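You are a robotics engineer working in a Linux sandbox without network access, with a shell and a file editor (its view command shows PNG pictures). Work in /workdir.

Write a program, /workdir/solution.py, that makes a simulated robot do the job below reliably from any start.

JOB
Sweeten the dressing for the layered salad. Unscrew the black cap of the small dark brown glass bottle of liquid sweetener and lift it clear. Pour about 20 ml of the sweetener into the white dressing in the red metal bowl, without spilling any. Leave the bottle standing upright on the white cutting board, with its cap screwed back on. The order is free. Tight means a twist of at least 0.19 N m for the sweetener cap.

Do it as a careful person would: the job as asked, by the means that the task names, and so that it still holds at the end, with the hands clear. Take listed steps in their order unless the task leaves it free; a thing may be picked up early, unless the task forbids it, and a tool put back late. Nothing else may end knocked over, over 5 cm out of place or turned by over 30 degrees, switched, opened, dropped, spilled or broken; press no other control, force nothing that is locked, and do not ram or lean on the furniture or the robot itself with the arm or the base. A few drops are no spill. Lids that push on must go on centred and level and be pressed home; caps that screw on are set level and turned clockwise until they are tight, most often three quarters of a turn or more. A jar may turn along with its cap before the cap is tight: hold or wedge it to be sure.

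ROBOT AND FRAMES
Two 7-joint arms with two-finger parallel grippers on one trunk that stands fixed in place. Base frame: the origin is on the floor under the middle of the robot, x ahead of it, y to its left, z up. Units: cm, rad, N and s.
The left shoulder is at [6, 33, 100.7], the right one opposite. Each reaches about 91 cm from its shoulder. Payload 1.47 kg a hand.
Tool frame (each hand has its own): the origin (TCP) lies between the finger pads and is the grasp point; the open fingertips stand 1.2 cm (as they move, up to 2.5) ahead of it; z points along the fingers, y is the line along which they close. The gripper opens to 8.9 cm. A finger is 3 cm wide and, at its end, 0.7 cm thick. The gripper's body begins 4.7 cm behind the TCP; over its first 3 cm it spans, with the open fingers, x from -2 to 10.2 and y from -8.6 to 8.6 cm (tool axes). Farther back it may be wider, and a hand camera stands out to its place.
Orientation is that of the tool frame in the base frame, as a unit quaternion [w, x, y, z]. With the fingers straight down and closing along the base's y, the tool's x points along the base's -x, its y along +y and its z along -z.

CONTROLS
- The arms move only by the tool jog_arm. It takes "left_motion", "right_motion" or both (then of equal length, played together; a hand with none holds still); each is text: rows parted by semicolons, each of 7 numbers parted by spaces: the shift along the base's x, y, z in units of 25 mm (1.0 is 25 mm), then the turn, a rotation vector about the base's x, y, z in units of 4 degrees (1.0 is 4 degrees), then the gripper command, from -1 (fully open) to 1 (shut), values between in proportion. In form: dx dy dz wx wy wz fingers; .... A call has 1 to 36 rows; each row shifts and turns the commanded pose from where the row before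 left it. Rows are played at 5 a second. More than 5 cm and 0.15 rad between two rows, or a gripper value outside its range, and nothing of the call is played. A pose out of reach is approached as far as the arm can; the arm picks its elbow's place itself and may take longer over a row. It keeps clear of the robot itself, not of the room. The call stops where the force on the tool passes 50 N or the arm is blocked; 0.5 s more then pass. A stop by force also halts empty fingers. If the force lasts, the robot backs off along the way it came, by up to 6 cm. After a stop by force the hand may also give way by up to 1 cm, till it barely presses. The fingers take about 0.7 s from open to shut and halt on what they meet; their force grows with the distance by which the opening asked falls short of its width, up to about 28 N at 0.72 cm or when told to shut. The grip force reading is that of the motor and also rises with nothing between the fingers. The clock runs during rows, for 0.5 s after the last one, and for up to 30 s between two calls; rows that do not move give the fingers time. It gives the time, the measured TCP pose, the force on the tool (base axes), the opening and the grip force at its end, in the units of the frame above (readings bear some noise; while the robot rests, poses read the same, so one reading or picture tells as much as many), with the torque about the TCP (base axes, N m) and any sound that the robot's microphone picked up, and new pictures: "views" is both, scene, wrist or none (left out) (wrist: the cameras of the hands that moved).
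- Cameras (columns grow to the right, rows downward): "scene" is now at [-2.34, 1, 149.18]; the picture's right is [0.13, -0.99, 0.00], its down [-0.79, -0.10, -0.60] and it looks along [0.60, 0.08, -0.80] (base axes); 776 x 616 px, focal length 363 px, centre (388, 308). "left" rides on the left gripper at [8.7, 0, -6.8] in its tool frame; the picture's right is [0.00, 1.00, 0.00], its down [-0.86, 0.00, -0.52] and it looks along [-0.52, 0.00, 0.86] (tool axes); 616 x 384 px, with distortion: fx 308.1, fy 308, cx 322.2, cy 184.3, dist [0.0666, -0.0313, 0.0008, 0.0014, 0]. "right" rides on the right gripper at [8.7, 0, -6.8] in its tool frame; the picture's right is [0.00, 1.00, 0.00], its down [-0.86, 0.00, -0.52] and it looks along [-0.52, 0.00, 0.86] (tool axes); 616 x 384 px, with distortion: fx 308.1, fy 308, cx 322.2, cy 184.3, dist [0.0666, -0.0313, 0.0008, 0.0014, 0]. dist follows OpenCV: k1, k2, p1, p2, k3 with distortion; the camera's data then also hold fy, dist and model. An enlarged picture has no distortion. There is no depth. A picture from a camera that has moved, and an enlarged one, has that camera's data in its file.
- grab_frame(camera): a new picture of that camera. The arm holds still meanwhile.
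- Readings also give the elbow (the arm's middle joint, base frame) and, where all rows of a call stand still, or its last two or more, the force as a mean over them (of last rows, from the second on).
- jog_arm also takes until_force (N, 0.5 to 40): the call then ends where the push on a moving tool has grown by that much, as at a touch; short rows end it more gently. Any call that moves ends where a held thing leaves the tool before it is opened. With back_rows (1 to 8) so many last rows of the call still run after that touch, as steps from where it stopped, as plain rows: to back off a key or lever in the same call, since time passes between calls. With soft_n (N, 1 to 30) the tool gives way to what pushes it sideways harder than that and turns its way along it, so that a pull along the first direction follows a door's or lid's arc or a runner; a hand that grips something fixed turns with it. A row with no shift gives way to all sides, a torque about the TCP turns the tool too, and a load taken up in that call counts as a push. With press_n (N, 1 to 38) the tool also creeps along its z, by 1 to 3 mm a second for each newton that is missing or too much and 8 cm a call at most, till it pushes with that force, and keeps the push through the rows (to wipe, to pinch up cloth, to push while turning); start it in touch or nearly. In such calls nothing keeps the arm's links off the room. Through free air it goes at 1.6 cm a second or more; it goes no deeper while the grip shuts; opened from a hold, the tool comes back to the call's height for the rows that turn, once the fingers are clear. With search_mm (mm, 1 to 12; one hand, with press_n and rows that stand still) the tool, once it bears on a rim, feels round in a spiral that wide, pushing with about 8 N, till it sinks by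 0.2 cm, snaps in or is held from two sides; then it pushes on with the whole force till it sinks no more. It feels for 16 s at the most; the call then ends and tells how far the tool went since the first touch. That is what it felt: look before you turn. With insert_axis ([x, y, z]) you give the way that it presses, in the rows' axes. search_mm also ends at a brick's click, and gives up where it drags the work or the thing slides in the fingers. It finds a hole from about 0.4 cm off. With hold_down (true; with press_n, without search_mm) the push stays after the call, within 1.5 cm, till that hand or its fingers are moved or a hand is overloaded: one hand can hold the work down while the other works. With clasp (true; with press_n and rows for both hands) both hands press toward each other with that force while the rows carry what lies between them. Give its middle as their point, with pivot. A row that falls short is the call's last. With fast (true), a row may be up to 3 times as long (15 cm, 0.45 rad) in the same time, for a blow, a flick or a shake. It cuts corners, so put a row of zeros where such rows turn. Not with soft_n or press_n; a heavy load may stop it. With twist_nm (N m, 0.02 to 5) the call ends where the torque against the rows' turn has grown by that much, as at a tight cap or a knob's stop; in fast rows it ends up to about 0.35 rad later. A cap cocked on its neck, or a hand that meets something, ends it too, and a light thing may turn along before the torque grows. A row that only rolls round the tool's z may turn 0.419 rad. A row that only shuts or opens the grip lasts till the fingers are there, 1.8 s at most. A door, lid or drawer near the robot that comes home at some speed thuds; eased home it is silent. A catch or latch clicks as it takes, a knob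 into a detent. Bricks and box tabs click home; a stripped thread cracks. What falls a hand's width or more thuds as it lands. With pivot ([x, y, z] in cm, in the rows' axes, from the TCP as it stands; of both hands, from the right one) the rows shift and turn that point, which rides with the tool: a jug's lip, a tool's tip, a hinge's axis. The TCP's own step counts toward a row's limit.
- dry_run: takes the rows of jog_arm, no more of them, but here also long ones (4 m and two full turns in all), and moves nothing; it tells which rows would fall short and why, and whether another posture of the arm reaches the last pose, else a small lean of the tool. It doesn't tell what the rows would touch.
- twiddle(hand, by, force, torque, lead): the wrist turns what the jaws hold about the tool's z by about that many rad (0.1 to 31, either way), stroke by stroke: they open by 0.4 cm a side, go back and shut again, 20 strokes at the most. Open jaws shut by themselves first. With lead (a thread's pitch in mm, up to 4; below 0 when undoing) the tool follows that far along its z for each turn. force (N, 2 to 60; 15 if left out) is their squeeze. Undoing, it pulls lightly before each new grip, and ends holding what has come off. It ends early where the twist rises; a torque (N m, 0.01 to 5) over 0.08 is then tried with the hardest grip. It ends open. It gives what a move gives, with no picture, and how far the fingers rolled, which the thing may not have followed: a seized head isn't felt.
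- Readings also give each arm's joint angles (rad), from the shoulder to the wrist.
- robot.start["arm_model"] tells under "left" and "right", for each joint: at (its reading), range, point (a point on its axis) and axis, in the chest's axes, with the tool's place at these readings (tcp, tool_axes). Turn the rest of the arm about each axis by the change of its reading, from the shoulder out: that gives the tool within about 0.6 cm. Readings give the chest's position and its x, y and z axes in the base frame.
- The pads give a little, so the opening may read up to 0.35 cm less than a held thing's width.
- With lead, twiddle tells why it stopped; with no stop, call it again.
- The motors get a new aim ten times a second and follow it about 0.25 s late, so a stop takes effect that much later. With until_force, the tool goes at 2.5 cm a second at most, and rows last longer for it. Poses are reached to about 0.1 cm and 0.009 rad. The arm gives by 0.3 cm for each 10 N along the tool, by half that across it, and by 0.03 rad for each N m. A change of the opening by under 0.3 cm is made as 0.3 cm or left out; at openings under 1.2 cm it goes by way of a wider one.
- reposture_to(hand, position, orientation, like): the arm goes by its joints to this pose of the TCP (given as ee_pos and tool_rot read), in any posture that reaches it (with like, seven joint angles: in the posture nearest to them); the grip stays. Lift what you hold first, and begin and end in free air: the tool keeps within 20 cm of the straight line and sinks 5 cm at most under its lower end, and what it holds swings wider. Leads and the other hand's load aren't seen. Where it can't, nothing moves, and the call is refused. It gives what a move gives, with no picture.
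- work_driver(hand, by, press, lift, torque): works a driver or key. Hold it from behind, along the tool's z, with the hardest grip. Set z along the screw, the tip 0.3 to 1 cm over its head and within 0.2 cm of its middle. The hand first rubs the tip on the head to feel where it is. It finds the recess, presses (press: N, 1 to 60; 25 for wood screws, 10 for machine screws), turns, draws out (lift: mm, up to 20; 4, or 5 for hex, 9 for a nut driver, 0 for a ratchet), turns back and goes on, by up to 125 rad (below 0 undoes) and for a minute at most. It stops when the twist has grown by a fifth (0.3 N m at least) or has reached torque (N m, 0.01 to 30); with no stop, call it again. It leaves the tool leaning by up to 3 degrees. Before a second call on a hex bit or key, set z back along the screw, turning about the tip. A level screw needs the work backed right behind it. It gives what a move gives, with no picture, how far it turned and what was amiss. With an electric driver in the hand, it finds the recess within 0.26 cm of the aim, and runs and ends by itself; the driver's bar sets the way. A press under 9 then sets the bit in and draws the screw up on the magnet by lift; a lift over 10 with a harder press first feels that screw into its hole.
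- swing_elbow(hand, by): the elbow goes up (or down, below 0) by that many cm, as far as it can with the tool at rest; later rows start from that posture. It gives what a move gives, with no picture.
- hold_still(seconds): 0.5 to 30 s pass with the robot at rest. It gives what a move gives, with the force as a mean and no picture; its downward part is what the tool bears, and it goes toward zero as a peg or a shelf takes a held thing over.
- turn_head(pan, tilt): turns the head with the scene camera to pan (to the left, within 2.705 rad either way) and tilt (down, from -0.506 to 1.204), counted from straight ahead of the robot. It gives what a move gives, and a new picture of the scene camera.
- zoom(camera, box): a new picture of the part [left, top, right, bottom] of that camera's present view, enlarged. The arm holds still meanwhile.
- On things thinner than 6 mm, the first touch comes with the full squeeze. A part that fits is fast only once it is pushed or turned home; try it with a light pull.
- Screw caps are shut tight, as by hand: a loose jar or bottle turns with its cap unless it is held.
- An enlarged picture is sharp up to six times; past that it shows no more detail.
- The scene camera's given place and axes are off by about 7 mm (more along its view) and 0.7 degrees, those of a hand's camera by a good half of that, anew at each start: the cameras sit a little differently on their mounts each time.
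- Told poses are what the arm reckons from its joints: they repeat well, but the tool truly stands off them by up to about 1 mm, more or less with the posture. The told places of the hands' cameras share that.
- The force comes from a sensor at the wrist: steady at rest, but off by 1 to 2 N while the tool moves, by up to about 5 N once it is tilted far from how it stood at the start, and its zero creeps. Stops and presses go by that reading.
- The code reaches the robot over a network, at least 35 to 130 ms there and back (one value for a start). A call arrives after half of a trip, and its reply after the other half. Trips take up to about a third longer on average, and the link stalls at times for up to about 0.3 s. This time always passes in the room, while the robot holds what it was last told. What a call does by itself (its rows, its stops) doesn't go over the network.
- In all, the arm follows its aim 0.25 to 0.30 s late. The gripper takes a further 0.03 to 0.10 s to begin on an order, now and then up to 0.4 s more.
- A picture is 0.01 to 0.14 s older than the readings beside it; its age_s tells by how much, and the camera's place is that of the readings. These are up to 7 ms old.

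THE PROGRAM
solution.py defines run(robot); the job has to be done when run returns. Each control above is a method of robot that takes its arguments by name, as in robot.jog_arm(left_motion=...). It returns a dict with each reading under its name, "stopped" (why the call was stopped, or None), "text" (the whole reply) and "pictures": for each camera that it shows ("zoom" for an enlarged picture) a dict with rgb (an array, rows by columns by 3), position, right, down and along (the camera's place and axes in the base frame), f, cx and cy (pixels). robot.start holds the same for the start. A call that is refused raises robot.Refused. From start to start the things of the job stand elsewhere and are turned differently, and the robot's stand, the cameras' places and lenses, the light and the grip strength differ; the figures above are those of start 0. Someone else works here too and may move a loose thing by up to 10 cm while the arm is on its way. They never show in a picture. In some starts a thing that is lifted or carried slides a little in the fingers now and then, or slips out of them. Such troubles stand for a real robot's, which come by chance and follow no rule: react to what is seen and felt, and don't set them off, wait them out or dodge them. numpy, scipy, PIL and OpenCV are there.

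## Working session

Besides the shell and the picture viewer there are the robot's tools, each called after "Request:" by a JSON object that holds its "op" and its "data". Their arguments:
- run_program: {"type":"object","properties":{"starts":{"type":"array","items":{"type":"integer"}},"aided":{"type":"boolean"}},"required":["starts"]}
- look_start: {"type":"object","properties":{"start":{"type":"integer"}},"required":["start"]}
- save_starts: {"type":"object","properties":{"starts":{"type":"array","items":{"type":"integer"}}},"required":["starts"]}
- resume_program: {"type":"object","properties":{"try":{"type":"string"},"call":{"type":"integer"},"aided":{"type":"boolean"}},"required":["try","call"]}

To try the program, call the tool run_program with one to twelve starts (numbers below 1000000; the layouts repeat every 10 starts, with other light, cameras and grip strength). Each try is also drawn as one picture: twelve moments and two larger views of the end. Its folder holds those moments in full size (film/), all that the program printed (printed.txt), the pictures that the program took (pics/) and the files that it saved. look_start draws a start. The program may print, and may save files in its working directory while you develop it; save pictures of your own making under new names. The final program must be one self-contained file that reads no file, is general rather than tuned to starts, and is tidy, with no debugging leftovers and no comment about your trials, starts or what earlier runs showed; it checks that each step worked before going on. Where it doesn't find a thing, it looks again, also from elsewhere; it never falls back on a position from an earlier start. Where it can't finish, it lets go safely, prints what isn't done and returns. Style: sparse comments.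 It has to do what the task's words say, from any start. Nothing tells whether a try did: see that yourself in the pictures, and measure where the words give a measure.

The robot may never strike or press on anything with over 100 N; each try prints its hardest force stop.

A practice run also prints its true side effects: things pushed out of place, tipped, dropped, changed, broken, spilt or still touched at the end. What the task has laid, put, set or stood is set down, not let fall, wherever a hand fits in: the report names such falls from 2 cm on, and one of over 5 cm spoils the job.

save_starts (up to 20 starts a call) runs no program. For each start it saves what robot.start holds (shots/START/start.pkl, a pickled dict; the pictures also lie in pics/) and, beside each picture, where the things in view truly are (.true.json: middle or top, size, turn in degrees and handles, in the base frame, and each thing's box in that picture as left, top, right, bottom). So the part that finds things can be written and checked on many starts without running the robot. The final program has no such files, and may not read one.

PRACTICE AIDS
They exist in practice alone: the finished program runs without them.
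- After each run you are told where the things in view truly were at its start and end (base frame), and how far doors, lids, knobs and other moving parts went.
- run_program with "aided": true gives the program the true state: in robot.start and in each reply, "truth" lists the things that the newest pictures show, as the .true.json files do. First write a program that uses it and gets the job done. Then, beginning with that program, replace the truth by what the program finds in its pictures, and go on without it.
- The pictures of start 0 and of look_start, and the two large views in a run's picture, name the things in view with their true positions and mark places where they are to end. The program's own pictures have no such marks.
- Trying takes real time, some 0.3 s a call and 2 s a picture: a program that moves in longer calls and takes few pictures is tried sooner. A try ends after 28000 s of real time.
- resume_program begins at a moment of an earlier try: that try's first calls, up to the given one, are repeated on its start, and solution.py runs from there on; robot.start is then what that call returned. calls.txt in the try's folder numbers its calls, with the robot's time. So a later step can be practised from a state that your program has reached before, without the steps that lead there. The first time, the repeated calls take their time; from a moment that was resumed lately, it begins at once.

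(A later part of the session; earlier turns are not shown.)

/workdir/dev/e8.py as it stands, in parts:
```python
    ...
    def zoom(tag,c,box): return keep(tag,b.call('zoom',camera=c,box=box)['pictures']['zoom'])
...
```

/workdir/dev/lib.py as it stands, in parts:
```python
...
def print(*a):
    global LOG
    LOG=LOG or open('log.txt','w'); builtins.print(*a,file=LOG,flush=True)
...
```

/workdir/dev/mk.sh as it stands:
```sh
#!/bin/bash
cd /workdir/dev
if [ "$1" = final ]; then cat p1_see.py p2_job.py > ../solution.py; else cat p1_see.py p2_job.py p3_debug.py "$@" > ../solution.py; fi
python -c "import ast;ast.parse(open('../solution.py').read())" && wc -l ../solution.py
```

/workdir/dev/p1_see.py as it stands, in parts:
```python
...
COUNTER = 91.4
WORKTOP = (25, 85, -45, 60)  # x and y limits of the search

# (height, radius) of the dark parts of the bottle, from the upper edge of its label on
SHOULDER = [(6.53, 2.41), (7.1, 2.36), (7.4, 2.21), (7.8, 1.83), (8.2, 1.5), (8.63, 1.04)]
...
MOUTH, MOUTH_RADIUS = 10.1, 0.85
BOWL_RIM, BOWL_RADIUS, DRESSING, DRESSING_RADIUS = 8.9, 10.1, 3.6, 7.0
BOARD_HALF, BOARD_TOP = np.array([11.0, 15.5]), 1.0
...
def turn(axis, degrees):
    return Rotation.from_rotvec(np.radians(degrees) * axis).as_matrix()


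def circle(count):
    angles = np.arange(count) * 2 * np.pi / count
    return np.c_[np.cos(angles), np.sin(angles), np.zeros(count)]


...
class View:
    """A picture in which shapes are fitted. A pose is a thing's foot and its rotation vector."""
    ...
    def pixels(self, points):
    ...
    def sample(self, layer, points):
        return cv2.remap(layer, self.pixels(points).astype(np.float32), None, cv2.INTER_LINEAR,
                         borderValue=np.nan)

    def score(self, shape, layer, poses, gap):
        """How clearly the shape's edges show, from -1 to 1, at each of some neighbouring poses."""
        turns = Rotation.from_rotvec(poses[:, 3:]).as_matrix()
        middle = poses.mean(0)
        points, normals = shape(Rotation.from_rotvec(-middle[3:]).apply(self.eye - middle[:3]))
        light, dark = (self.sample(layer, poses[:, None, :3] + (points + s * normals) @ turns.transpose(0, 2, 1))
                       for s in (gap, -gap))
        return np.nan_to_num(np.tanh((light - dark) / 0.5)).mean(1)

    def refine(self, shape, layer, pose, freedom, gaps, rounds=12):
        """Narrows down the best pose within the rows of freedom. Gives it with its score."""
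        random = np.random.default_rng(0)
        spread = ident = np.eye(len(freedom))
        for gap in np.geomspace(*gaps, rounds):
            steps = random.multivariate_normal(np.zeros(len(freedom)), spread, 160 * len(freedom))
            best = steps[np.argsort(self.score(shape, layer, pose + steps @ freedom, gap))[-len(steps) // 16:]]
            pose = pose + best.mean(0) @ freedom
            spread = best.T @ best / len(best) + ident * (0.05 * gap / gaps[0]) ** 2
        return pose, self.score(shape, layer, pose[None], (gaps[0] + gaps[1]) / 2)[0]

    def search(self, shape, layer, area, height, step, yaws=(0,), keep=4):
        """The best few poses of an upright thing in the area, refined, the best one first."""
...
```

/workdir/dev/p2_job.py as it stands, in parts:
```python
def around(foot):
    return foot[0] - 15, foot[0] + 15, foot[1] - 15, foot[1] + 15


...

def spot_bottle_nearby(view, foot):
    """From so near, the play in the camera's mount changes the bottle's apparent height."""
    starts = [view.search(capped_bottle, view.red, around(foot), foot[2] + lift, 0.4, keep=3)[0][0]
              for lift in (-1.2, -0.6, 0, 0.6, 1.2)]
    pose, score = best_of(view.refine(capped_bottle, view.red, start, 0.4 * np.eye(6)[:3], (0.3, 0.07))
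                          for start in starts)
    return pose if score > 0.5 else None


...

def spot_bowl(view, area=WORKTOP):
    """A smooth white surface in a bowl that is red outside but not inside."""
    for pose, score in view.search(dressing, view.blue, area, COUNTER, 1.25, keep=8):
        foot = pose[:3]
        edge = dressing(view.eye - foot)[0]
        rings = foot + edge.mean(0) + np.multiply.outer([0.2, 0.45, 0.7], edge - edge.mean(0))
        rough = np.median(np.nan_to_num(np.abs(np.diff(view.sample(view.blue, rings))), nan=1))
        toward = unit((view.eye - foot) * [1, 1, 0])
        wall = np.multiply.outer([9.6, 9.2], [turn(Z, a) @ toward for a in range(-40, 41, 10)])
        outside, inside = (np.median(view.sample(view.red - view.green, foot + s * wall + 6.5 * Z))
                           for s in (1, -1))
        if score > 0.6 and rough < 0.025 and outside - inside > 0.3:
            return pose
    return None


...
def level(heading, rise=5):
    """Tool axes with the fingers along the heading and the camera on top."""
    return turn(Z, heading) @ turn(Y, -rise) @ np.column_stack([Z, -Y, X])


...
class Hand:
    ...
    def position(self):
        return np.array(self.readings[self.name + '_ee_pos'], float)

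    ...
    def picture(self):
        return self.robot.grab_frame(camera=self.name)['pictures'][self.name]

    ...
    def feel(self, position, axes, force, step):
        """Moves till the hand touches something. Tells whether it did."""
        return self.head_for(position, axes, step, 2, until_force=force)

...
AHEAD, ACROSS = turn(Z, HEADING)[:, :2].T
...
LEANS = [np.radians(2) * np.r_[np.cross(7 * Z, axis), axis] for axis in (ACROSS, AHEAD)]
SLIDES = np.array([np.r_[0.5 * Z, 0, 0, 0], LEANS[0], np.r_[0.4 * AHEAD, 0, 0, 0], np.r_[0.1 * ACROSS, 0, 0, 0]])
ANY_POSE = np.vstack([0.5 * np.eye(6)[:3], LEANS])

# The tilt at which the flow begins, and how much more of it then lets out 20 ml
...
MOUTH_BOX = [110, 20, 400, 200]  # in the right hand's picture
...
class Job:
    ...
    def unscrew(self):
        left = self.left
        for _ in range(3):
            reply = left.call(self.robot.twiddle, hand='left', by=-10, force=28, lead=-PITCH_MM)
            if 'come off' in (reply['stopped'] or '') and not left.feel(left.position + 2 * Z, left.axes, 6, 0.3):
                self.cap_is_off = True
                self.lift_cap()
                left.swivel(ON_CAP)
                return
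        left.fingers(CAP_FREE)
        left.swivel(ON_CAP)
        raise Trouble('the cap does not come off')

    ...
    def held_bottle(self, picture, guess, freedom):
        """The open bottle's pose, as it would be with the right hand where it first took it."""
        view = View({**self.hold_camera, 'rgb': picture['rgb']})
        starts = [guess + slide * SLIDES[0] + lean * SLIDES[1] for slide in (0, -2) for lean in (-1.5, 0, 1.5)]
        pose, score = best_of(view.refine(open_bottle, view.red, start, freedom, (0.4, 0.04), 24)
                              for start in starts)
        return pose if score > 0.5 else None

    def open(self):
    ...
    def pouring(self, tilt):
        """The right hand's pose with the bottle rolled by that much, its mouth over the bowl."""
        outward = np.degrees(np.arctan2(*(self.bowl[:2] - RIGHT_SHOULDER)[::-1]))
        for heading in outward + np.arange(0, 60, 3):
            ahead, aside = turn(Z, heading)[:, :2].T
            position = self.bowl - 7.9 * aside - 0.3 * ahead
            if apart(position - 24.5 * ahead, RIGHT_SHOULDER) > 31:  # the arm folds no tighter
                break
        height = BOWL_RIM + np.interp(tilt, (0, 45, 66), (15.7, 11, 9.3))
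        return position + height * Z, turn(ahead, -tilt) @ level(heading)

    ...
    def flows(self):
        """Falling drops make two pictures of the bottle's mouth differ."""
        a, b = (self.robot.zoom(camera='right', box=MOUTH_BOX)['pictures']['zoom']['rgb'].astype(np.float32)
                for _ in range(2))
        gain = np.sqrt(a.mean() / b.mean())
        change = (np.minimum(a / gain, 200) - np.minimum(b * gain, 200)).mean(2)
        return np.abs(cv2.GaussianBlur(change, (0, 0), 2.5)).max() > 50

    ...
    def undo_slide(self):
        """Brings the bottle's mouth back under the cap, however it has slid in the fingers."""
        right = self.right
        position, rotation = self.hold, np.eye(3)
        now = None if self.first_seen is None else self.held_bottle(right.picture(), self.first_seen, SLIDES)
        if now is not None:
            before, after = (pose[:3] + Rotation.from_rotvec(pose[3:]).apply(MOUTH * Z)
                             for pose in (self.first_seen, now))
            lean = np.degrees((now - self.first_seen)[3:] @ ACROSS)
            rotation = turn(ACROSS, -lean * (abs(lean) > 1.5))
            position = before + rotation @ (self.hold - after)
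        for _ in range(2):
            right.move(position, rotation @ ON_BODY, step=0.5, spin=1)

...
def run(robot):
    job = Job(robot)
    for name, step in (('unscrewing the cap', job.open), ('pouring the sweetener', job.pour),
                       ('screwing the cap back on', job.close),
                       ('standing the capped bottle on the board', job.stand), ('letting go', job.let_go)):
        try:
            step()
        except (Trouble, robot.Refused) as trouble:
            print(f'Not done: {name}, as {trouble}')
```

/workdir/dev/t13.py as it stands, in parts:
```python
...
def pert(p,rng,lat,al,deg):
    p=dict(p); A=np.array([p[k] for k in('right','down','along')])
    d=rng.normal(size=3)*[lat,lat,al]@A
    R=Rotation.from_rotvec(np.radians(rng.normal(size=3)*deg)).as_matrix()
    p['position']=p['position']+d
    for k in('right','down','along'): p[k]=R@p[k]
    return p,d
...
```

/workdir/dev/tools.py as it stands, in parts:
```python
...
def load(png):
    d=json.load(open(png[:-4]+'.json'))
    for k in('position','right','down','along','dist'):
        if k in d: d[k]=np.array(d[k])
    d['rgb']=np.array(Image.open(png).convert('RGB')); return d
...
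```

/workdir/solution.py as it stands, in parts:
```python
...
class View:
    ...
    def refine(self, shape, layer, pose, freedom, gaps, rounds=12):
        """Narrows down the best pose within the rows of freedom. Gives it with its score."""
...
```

```bash
cd /workdir/dev; python - <<'E'
s=open('p2_job.py').read()
def rep(a,b,n=1):
    global s
    assert s.count(a)==n,(a,s.count(a))
    s=s.replace(a,b)
rep('''def spot_bottle_nearby(view, foot):
    """From so near, the play in the camera's mount changes the bottle's apparent height."""
    starts = [view.search(capped_bottle, view.red, around(foot), foot[2] + lift, 0.4, keep=3)[0][0]
              for lift in (-1.2, -0.6, 0, 0.6, 1.2)]
''','''def spot_bottle_nearby(view, foot):
    starts = [view.search(capped_bottle, view.red, around(foot), foot[2] + lift, 0.4, keep=3)[0][0]
              for lift in MOUNT_PLAY]
''')
rep('''def spot_bowl(view, area=WORKTOP):
    """A smooth white surface in a bowl that is red outside but not inside."""
    for pose, score in view.search(dressing, view.blue, area, COUNTER, 1.25, keep=8):
''','''def spot_bowl(view):
    """A smooth white surface in a bowl that is red outside but not inside."""
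    fits = [fit for lift in MOUNT_PLAY
            for fit in view.search(dressing, view.blue, WORKTOP, COUNTER + 1.5 * lift, 1.25, keep=6)]
    for pose, score in sorted(fits, key=lambda fit: -fit[1]):
''')
rep('''        height = BOWL_RIM + np.interp(tilt, (0, 45, 66), (15.7, 11, 9.3))
        return position + height * Z, turn(ahead, -tilt) @ level(heading)''','''        position[2] = COUNTER + BOWL_RIM + np.interp(tilt, (0, 45, 66), (15.7, 11, 9.3))
        return position, turn(ahead, -tilt) @ level(heading)''')
rep('''SLIDES = np.array([np.r_[0.5 * Z, 0, 0, 0], LEANS[0], np.r_[0.4 * AHEAD, 0, 0, 0], np.r_[0.1 * ACROSS, 0, 0, 0]])
''','''SLIDES = np.array([np.r_[0.5 * Z, 0, 0, 0], LEANS[0], np.r_[0.4 * AHEAD, 0, 0, 0],
                   np.r_[0.1 * ACROSS, 0, 0, 0]])
''')
rep('''            if 'come off' in (reply['stopped'] or '') and not left.feel(left.position + 2 * Z, left.axes, 6, 0.3):
''','''            loose = 'come off' in (reply['stopped'] or '')
            if loose and not left.feel(left.position + 2 * Z, left.axes, 6, 0.3):
''')
rep('''        starts = [guess + slide * SLIDES[0] + lean * SLIDES[1] for slide in (0, -2) for lean in (-1.5, 0, 1.5)]
''','''        starts = [guess + slide * SLIDES[0] + lean * SLIDES[1]
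                  for slide in (0, -2) for lean in (-1.5, 0, 1.5)]
''')
rep('''        a, b = (self.robot.zoom(camera='right', box=MOUTH_BOX)['pictures']['zoom']['rgb'].astype(np.float32)
                for _ in range(2))
''','''        replies = [self.robot.zoom(camera='right', box=MOUTH_BOX) for _ in range(2)]
        a, b = (reply['pictures']['zoom']['rgb'].astype(np.float32) for reply in replies)
''')
open('p2_job.py','w').write(s)
s=open('p1_see.py').read()
rep('''WORKTOP = (25, 85, -45, 60)  # x and y limits of the search
''','''WORKTOP = (25, 85, -45, 60)  # x and y limits of the search
MOUNT_PLAY = (0, -0.6, 0.6, -1.2, 1.2)  # how much higher a camera that sits askew may show things
''')
rep('''        light, dark = (self.sample(layer, poses[:, None, :3] + (points + s * normals) @ turns.transpose(0, 2, 1))
                       for s in (gap, -gap))
''','''        light, dark = (self.sample(layer, poses[:, None, :3] + (points + s * normals) @ turns)
                       for s in (gap, -gap))
''')
rep("turns = Rotation.from_rotvec(poses[:, 3:]).as_matrix()","turns = Rotation.from_rotvec(poses[:, 3:]).as_matrix().transpose(0, 2, 1)")
rep('''            best = steps[np.argsort(self.score(shape, layer, pose + steps @ freedom, gap))[-len(steps) // 16:]]
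''','''            scores = self.score(shape, layer, pose + steps @ freedom, gap)
            best = steps[np.argsort(scores)[-len(steps) // 16:]]
''')
open('p1_see.py','w').write(s)
E
./mk.sh final; awk 'length>104 {print FILENAME": "FNR": "length}' ../solution.py
cat > t16.py <<'E'
import sys,glob,os,time; sys.path.insert(0,'/workdir')
os.environ['OMP_NUM_THREADS']='1'; os.environ['OPENBLAS_NUM_THREADS']='1'
from solution import *
from tools import load
from t13 import pert
from multiprocessing import Pool
cv2.setNumThreads(1)
np.set_printoptions(precision=2,suppress=True,linewidth=200)
B={0:(64.7,-19.8),1:(66.2,-13),2:(50.8,-17.3),3:(54.1,-12.2),4:(68.2,-11.9),5:(68.7,-19.5),6:(61,-17.4),7:(50.7,-17.3),8:(45.6,-19.1),9:(57,-21.1)}
def job(a):
    d,k=a; n=int(d.split('start')[1])
    sc=sorted(glob.glob(d+'/pics/*_scene.png')); out=d[-7:]+' k%d'%k; pose=None
    for i in (1,4):
        p=load(sc[i])
        if k: p,_=pert(p,np.random.default_rng(k*100+n),.7,1.2,.7)
        v=View(p); t=time.process_time(); pose=spot_bowl(v)
        out+=' | %s'%(None if pose is None else '%s %.2f'%(pose[:3]-np.r_[B[n%10],91.4],v.score(dressing,v.blue,pose[None],.75)[0]))
    out+=' %.1fs'%(time.process_time()-t)
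    if n!=31 and pose is not None:
        p=load(sc[-5])
        if k: p,_=pert(p,np.random.default_rng(k*100+n),.7,1.2,.7)
        v=View(p); out+=' last score %.2f'%v.score(dressing,v.blue,pose[None],.7)[0]
    return out
if __name__=='__main__':
    for r in Pool(2).map(job,[(d,k) for d in sorted(glob.glob('../runs/025_start*')) for k in range(4)]): print(r)
E
time python t16.py
```

```text
716 ../solution.py
../solution.py: 586: 109
../solution.py: 712: 107
start30 k0 | [-0.81  0.18  0.9 ] 0.98 | [-0.81  0.14  0.9 ] 0.97 0.5s last score 0.98
start30 k1 | [-1.47  1.27  0.9 ] 0.98 | [-1.5   1.24  0.9 ] 0.97 0.4s last score 0.98
start30 k2 | [-1.43  0.39  1.8 ] 0.98 | [-1.45  0.37  1.8 ] 0.97 0.4s last score 0.98
start30 k3 | [-1.04 -0.03 -0.9 ] 0.98 | [-0.99 -0.1  -0.9 ] 0.97 0.4s last score 0.98
start31 k0 | [-1.46  0.34  0.9 ] 0.98 | [-1.45  0.34  0.9 ] 0.98 0.5s
start31 k1 | [-3.58  0.82 -0.9 ] 0.98 | [-3.59  0.83 -0.9 ] 0.98 0.4s
start31 k2 | [-3.32  0.45  0.  ] 0.98 | [-3.32  0.44  0.  ] 0.98 0.4s
start31 k3 | [-2.31 -0.04  1.8 ] 0.98 | [-2.31 -0.04  1.8 ] 0.98 0.4s
start32 k0 | [-2.36  1.35  1.8 ] 0.96 | [-2.37  1.31  1.8 ] 0.95 0.4s last score 0.93
start32 k1 | [-4.25  0.04  1.8 ] 0.95 | [-4.22 -0.04  1.8 ] 0.94 0.4s last score 0.92
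start32 k2 | [-0.12  0.12  1.8 ] 0.90 | [-0.26 -0.17  1.8 ] 0.86 0.4s last score 0.81
start32 k3 | [-2.36  1.26  1.8 ] 0.96 | [-2.35  1.21  1.8 ] 0.95 0.5s last score 0.93
start33 k0 | [-1.14 -0.23  0.9 ] 0.96 | [-2.2  -0.06  1.8 ] 0.94 0.5s last score 0.95
start33 k1 | [-3.86  0.63  1.8 ] 0.96 | [-3.87  0.57  1.8 ] 0.94 0.4s last score 0.95
start33 k2 | [-0.22  0.42 -0.9 ] 0.96 | [-1.29  0.56  0.  ] 0.94 0.4s last score 0.95
start33 k3 | [-3.2   1.36  0.  ] 0.96 | [-4.26  1.51  0.9 ] 0.94 0.4s last score 0.95
start34 k0 | [-1.36 -0.57  1.8 ] 0.96 | [-1.41 -0.65  1.8 ] 0.95 0.4s last score 0.93
start34 k1 | [-0.62 -2.48  1.8 ] 0.95 | [-0.66 -2.56  1.8 ] 0.92 0.6s last score 0.89
start34 k2 | [-2.26 -0.26  1.8 ] 0.98 | [-2.31 -0.33  1.8 ] 0.96 0.5s last score 0.95
start34 k3 | [ 0.8  -2.24  1.8 ] 0.69 | [ 0.52 -1.94  1.8 ] 0.68 0.6s last score 0.63
start35 k0 | [-2.8   0.44  1.8 ] 0.98 | [-2.82  0.45  1.8 ] 0.97 0.6s last score 0.97
start35 k1 | [-6.45 -1.07  0.9 ] 0.98 | [-5.32 -1.41  0.  ] 0.97 0.6s last score 0.97
start35 k2 | [-2.33 -2.51  1.8 ] 0.98 | [-2.33 -2.52  1.8 ] 0.97 0.6s last score 0.97
start35 k3 | [-4.54  0.68  1.8 ] 0.98 | [-4.56  0.73  1.8 ] 0.98 0.6s last score 0.98
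start36 k0 | [-2.67  1.25  1.8 ] 0.97 | [-2.67  1.24  1.8 ] 0.96 0.6s last score 0.96
start36 k1 | [-1.83  2.35  0.9 ] 0.97 | [-2.86  2.57  1.8 ] 0.96 0.6s last score 0.97
start36 k2 | [-4.78  1.64  1.8 ] 0.97 | [-4.76  1.59  1.8 ] 0.96 0.6s last score 0.97
start36 k3 | [-0.61  1.52  1.8 ] 0.97 | [-0.62  1.51  1.8 ] 0.96 0.6s last score 0.96
start37 k0 | [-1.76  0.93  1.8 ] 0.95 | [-1.72  0.9   1.8 ] 0.94 0.6s last score 0.93
start37 k1 | [-0.42  0.56  1.8 ] 0.92 | [-0.51  0.41  1.8 ] 0.92 0.6s last score 0.89
start37 k2 | [-2.34  1.05  0.  ] 0.95 | [-2.36  1.03  0.  ] 0.94 0.6s last score 0.93
start37 k3 | [-3.18  0.85  0.9 ] 0.95 | [-3.21  0.83  0.9 ] 0.94 0.6s last score 0.93
start38 k0 | [-1.65  2.13  1.8 ] 0.94 | [-1.65  2.11  1.8 ] 0.93 0.6s last score 0.93
start38 k1 | [0.9  2.49 1.8 ] 0.79 | [0.45 1.77 1.8 ] 0.68 0.5s last score 0.66
start38 k2 | [2.21 1.92 1.8 ] 0.91 | [2.16 1.88 1.8 ] 0.90 0.6s last score 0.89
start38 k3 | [-0.3   0.54  1.8 ] 0.93 | [-0.37  0.5   1.8 ] 0.92 0.4s last score 0.89
start39 k0 | [-1.48  0.19  1.8 ] 0.96 | [-1.49  0.15  1.8 ] 0.93 0.6s last score 0.92
start39 k1 | [-0.08  0.49  1.8 ] 0.94 | [-0.03  0.5   1.8 ] 0.90 0.6s last score 0.89
start39 k2 | [0.85 0.68 1.8 ] 0.96 | [0.82 0.66 1.8 ] 0.94 0.4s last score 0.93
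start39 k3 | [0.61 1.12 1.8 ] 0.94 | [0.58 1.18 1.8 ] 0.88 0.4s last score 0.87
real	0m22.519s
user	0m43.373s
sys	0m0.673s
```

```bash
cd /workdir/dev; python - <<'E'
s=open('p2_job.py').read()
def rep(a,b,n=1):
    global s
    assert s.count(a)==n,(a,s.count(a))
    s=s.replace(a,b)
rep('''    fits = [fit for lift in MOUNT_PLAY
            for fit in view.search(dressing, view.blue, WORKTOP, COUNTER + 1.5 * lift, 1.25, keep=6)]
    for pose, score in sorted(fits, key=lambda fit: -fit[1]):
''','''    for pose, score in view.search(dressing, view.blue, WORKTOP, COUNTER, 1.25, keep=8):
''')
open('p2_job.py','w').write(s)
E
./mk.sh final
cat > t17.py <<'E'
import sys,glob,os,time,itertools; sys.path.insert(0,'/workdir')
os.environ['OMP_NUM_THREADS']='1'; os.environ['OPENBLAS_NUM_THREADS']='1'
import solution as S
from solution import *
from tools import load
from t16 import B
from multiprocessing import Pool
cv2.setNumThreads(1)
np.set_printoptions(precision=2,suppress=True,linewidth=200)
V=[]
for d in sorted(glob.glob('../runs/025_start*')+glob.glob('../runs/019_*')+glob.glob('../runs/020_*')+glob.glob('../runs/018_*')):
    n=int(d.split('start')[1]); sc=sorted(glob.glob(d+'/pics/*_scene.png'))
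    V.append((n,View(load(sc[1]))))
def job(a):
    S.DRESSING,S.DRESSING_RADIUS,S.BOWL_RADIUS=a; sc=[];er=[]
    for n,v in V:
        t=np.r_[B[n%10],91.4,0,0,0]
        p,s=v.refine(dressing,v.blue,t,np.eye(6)[:2]*1.0,(0.8,0.25),6)
        sc.append(v.score(dressing,v.blue,p[None],.3)[0]); er.append(p[:2]-t[:2])
    return np.mean(sc),np.min(sc),a,np.mean(er,0),np.std(er,0)
if __name__=='__main__':
    print(job((3.6,7.0,10.1)))
    R=Pool(2).map(job,list(itertools.product((3.2,3.6,4.0,4.4),(7.0,7.15,7.3,7.45),(10.1,10.3,10.5,10.7))))
    for r in sorted(R,key=lambda r:-r[0])[:14]: print(r)
E
time python t17.py
```

```text
714 ../solution.py
(np.float32(0.6719129), np.float32(0.5157355), (3.6, 7.0, 10.1), array([0.3 , 0.27]), array([0.66, 0.73]))
(np.float32(0.90855795), np.float32(0.78477335), (4.0, 7.45, 10.1), array([-0.12,  0.05]), array([0.81, 0.83]))
(np.float32(0.8976482), np.float32(0.79380536), (4.0, 7.45, 10.3), array([-0.03,  0.03]), array([0.8 , 0.82]))
(np.float32(0.8940717), np.float32(0.7509387), (3.6, 7.45, 10.5), array([ 0.34, -0.07]), array([0.81, 0.83]))
(np.float32(0.8887809), np.float32(0.7167184), (3.6, 7.45, 10.3), array([ 0.25, -0.05]), array([0.8 , 0.83]))
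(np.float32(0.8873125), np.float32(0.76725847), (3.6, 7.45, 10.7), array([ 0.44, -0.1 ]), array([0.81, 0.83]))
(np.float32(0.8723732), np.float32(0.6563893), (3.6, 7.45, 10.1), array([ 0.15, -0.01]), array([0.78, 0.83]))
(np.float32(0.8686632), np.float32(0.6821858), (4.0, 7.45, 10.5), array([0.07, 0.01]), array([0.79, 0.82]))
(np.float32(0.8682251), np.float32(0.6901877), (4.0, 7.3, 10.1), array([-0.01,  0.03]), array([0.81, 0.84]))
(np.float32(0.8680529), np.float32(0.71874756), (4.0, 7.3, 10.3), array([0.08, 0.01]), array([0.81, 0.84]))
(np.float32(0.8652385), np.float32(0.7543834), (4.4, 7.3, 10.1), array([-0.3 ,  0.12]), array([0.8 , 0.82]))
(np.float32(0.8642552), np.float32(0.6181602), (4.4, 7.45, 10.1), array([-0.39,  0.14]), array([0.77, 0.81]))
(np.float32(0.8635095), np.float32(0.6779439), (3.2, 7.45, 10.7), array([ 0.7 , -0.17]), array([0.79, 0.84]))
(np.float32(0.8571078), np.float32(0.7268877), (4.0, 7.3, 10.5), array([ 0.17, -0.02]), array([0.81, 0.85]))
(np.float32(0.850905), np.float32(0.69067097), (3.6, 7.3, 10.7), array([ 0.55, -0.12]), array([0.81, 0.86]))
real	0m13.361s
user	0m22.274s
sys	0m0.426s
```

```bash
cd /workdir/dev; cat > t18.py <<'E'
from t17 import *
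if __name__=='__main__':
    R=Pool(2).map(job,list(itertools.product((3.6,3.8,4.0,4.2),(7.4,7.5,7.6,7.75),(9.9,10.1,10.3))))
    for r in sorted(R,key=lambda r:-r[0])[:6]: print(r)
    S.DRESSING=3.9;S.BOWL_RADIUS=10.2
    for n,v in V:
        out=[]
        for r in np.arange(7.0,8.01,.1):
            S.DRESSING_RADIUS=r; t=np.r_[B[n%10],91.4,0,0,0]
            p,s=v.refine(dressing,v.blue,t,np.eye(6)[:2]*1.0,(0.8,0.25),6); out.append(v.score(dressing,v.blue,p[None],.2)[0])
        print(n,round(7+.1*np.argmax(out),1),end='; ')
E
python t18.py
```

```text
(np.float32(0.9274702), np.float32(0.85259694), (3.8, 7.75, 9.9), array([-0.28,  0.09]), array([0.81, 0.83]))
(np.float32(0.9270038), np.float32(0.84803444), (4.0, 7.6, 9.9), array([-0.31,  0.1 ]), array([0.81, 0.83]))
(np.float32(0.92666984), np.float32(0.84635717), (3.6, 7.75, 10.1), array([-0.04,  0.03]), array([0.81, 0.83]))
(np.float32(0.9241641), np.float32(0.8355341), (3.8, 7.6, 10.1), array([-0.08,  0.03]), array([0.8 , 0.83]))
(np.float32(0.9212932), np.float32(0.80517554), (3.6, 7.75, 10.3), array([ 0.06, -0.  ]), array([0.81, 0.83]))
(np.float32(0.9209847), np.float32(0.8258195), (3.6, 7.75, 9.9), array([-0.15,  0.06]), array([0.8 , 0.83]))
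20 7.8; 21 7.6; 22 7.6; 23 7.7; 24 7.8; 25 7.8; 26 7.7; 27 7.6; 10 7.7; 11 7.3; 13 7.6; 16 7.7; 18 7.9; 19 7.3; 28 7.7; 29 7.5; 30 7.4; 31 7.4; 32 7.5; 33 7.5; 34 7.9; 35 7.6; 36 7.5; 37 7.6; 38 7.6; 39 7.7; 
```

```bash
cd /workdir/dev; sed -i 's/BOWL_RIM, BOWL_RADIUS, DRESSING, DRESSING_RADIUS = 8.9, 10.1, 3.6, 7.0/BOWL_RIM, BOWL_RADIUS, DRESSING, DRESSING_RADIUS = 8.9, 10.1, 3.8, 7.6/' p1_see.py; ./mk.sh final; python t16.py | cut -c1-110; cat > t19.py <<'E'
from t16 import *
def job(d):
    n=int(d.split('start')[1]); sc=sorted(glob.glob(d+'/pics/*_scene.png')); out=[]
    for f in (sc[1],sc[4],sc[-1]):
        p=load(f); u=View(p).pixels(np.r_[B[n%10],96.]); rgb=p['rgb'].copy()
        cv2.circle(rgb,(int(u[0]),int(u[1])),55,(70,45,20),-1); p['rgb']=rgb
        out.append(spot_bowl(View(p)))
    # a bowl moved by 3 or 5 cm must lower the score
    v=View(load(sc[4])); pose=spot_bowl(v); sh=[]
    if pose is not None:
        sh=[max(v.score(dressing,v.blue,(pose+np.r_[r*c,0,0,0])[None],.7)[0] for c in circle(12)) for r in (2,3,5)]
    return d[-7:],out,np.array(sh)
if __name__=='__main__':
    for r in Pool(2).map(job,sorted(glob.glob('../runs/025_start*'))): print(r)
E
python t19.py
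```

```text
714 ../solution.py
start30 k0 | [-0.39  0.03  0.  ] 0.98 | [-0.34 -0.02  0.  ] 0.97 0.1s last score 0.98
start30 k1 | [-1.07  1.08  0.  ] 0.98 | [-1.02  1.07  0.  ] 0.97 0.1s last score 0.98
start30 k2 | [ 0.2  -0.06  0.  ] 0.98 | [ 0.22 -0.07  0.  ] 0.97 0.1s last score 0.98
start30 k3 | [-2.59  0.37  0.  ] 0.97 | [-2.58  0.39  0.  ] 0.96 0.1s last score 0.96
start31 k0 | [-1.1  0.3  0. ] 0.98 | [-1.09  0.28  0.  ] 0.98 0.1s
start31 k1 | [-5.15  1.11  0.  ] 0.94 | [-5.14  1.09  0.  ] 0.94 0.1s
start31 k2 | [-3.97  0.56  0.  ] 0.98 | [-3.96  0.55  0.  ] 0.98 0.1s
start31 k3 | [-0.66 -0.34  0.  ] 0.98 | [-0.64 -0.35  0.  ] 0.98 0.1s
start32 k0 | [-1.12  1.02  0.  ] 0.94 | [-1.15  0.99  0.  ] 0.93 0.1s last score 0.91
start32 k1 | [-2.97 -0.34  0.  ] 0.95 | [-3.02 -0.4   0.  ] 0.93 0.1s last score 0.92
start32 k2 | [ 1.19 -0.39  0.  ] 0.96 | [ 1.19 -0.42  0.  ] 0.95 0.1s last score 0.93
start32 k3 | [-1.14  0.88  0.  ] 0.95 | [-1.16  0.85  0.  ] 0.94 0.1s last score 0.92
start33 k0 | [-0.85 -0.27  0.  ] 0.95 | [-0.89 -0.3   0.  ] 0.94 0.2s last score 0.94
start33 k1 | [-2.46  0.43  0.  ] 0.95 | [-2.51  0.37  0.  ] 0.93 0.2s last score 0.94
start33 k2 | [-1.63  0.65  0.  ] 0.94 | [-1.69  0.61  0.  ] 0.92 0.2s last score 0.91
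start33 k3 | [-3.67  1.41  0.  ] 0.94 | [-3.75  1.35  0.  ] 0.93 0.2s last score 0.92
start34 k0 | [ 0.55 -0.95  0.  ] 0.98 | [ 0.52 -1.01  0.  ] 0.97 0.1s last score 0.96
start34 k1 | [ 1.34 -2.9   0.  ] 0.98 | [ 1.31 -2.96  0.  ] 0.97 0.1s last score 0.96
start34 k2 | [-0.37 -0.59  0.  ] 0.98 | [-0.42 -0.65  0.  ] 0.98 0.2s last score 0.97
start34 k3 | [ 3.02 -3.29  0.  ] 0.92 | [ 2.92 -3.35  0.  ] 0.89 0.1s last score 0.85
start35 k0 | [-1.06 -0.04  0.  ] 0.99 | [-1.06  0.01  0.  ] 0.98 0.1s last score 0.98
start35 k1 | [-5.77 -1.21  0.  ] 0.96 | [-5.78 -1.19  0.  ] 0.92 0.1s last score 0.94
start35 k2 | [-0.39 -3.11  0.  ] 0.98 | [-0.4 -3.1  0. ] 0.98 0.1s last score 0.98
start35 k3 | [-2.82  0.16  0.  ] 0.98 | [-2.78  0.17  0.  ] 0.97 0.2s last score 0.97
start36 k0 | [-1.3   0.88  0.  ] 0.97 | [-1.27  0.87  0.  ] 0.97 0.1s last score 0.97
start36 k1 | [-1.31  2.11  0.  ] 0.96 | [-1.28  2.09  0.  ] 0.95 0.1s last score 0.94
start36 k2 | [-3.24  1.14  0.  ] 0.96 | [-3.18  1.13  0.  ] 0.96 0.2s last score 0.95
start36 k3 | [0.97 1.11 0.  ] 0.97 | [0.98 1.11 0.  ] 0.96 0.1s last score 0.97
start37 k0 | [-0.56  0.58  0.  ] 0.94 | [-0.56  0.55  0.  ] 0.94 0.2s last score 0.93
start37 k1 | [ 0.9 -0.   0. ] 0.95 | [ 0.86 -0.01  0.  ] 0.94 0.2s last score 0.93
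start37 k2 | [-2.65  1.15  0.  ] 0.93 | [-2.7   1.14  0.  ] 0.92 0.1s last score 0.89
start37 k3 | [-2.69  0.72  0.  ] 0.93 | [-2.73  0.7   0.  ] 0.92 0.1s last score 0.90
start38 k0 | [-0.51  1.73  0.  ] 0.94 | [-0.53  1.73  0.  ] 0.92 0.1s last score 0.92
start38 k1 | [2.08 1.82 0.  ] 0.94 | [2.03 1.8  0.  ] 0.93 0.1s last score 0.92
start38 k2 | [3.4  1.39 0.  ] 0.94 | [3.38 1.36 0.  ] 0.93 0.2s last score 0.93
start38 k3 | [0.97 0.05 0.  ] 0.94 | [0.95 0.04 0.  ] 0.93 0.1s last score 0.93
start39 k0 | [-0.05 -0.36  0.  ] 0.97 | [-0.1  -0.39  0.  ] 0.95 0.2s last score 0.94
start39 k1 | [ 1.54 -0.07  0.  ] 0.97 | [ 1.49 -0.09  0.  ] 0.95 0.2s last score 0.94
start39 k2 | [2.21 0.16 0.  ] 0.97 | [2.19 0.16 0.  ] 0.95 0.1s last score 0.94
start39 k3 | [2.23 0.53 0.  ] 0.97 | [2.21 0.5  0.  ] 0.95 0.1s last score 0.94
('start30', [None, None, None], array([0.33, 0.25, 0.25], dtype=float32))
('start31', [None, None, None], array([0.44, 0.26, 0.29], dtype=float32))
('start32', [None, None, None], array([0.42, 0.22, 0.13], dtype=float32))
('start33', [None, None, None], array([0.46, 0.22, 0.17], dtype=float32))
('start34', [None, None, None], array([0.42, 0.35, 0.21], dtype=float32))
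('start35', [None, None, None], array([0.41, 0.27, 0.3 ], dtype=float32))
('start36', [None, None, None], array([0.35, 0.25, 0.23], dtype=float32))
('start37', [None, None, None], array([0.44, 0.25, 0.15], dtype=float32))
('start38', [None, None, None], array([0.38, 0.26, 0.11], dtype=float32))
('start39', [None, None, None], array([0.39, 0.27, 0.14], dtype=float32))
```

```bash
cd /workdir/dev; python - <<'E'
def rep(a,b,n=1):
    global s
    assert s.count(a)==n,(a,s.count(a))
    s=s.replace(a,b)
s=open('p1_see.py').read()
rep('''MOUNT_PLAY = (0, -0.6, 0.6, -1.2, 1.2)  # how much higher a camera that sits askew may show things
''','')
open('p1_see.py','w').write(s)
s=open('p2_job.py').read()
rep('''def spot_bottle_nearby(view, foot):
''','''def spot_bottle_nearby(view, foot):
    """From so near, the play in the camera's mount changes the bottle's apparent height."""
''')
rep("for lift in MOUNT_PLAY]","for lift in (-1.2, -0.6, 0, 0.6, 1.2)]")
rep('''        return np.abs(cv2.GaussianBlur''','''        return np.abs(cv2.GaussianBlur''')
rep('''        now = None if self.first_seen is None else self.held_bottle(right.picture(), self.first_seen, SLIDES)
''','''        now = None
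        if self.first_seen is not None:
            now = self.held_bottle(right.picture(), self.first_seen, SLIDES)
''')
rep('''    for name, step in (('unscrewing the cap', job.open), ('pouring the sweetener', job.pour),
                       ('screwing the cap back on', job.close),
                       ('standing the capped bottle on the board', job.stand), ('letting go', job.let_go)):
''','''    for name, step in (('unscrewing the cap', job.open),
                       ('pouring the sweetener', job.pour),
                       ('screwing the cap back on', job.close),
                       ('standing the capped bottle on the board', job.stand),
                       ('letting go', job.let_go)):
''')
open('p2_job.py','w').write(s)
E
./mk.sh final; awk 'length>104 {print FILENAME": "FNR": "length}' ../solution.py
```

```text
718 ../solution.py
```

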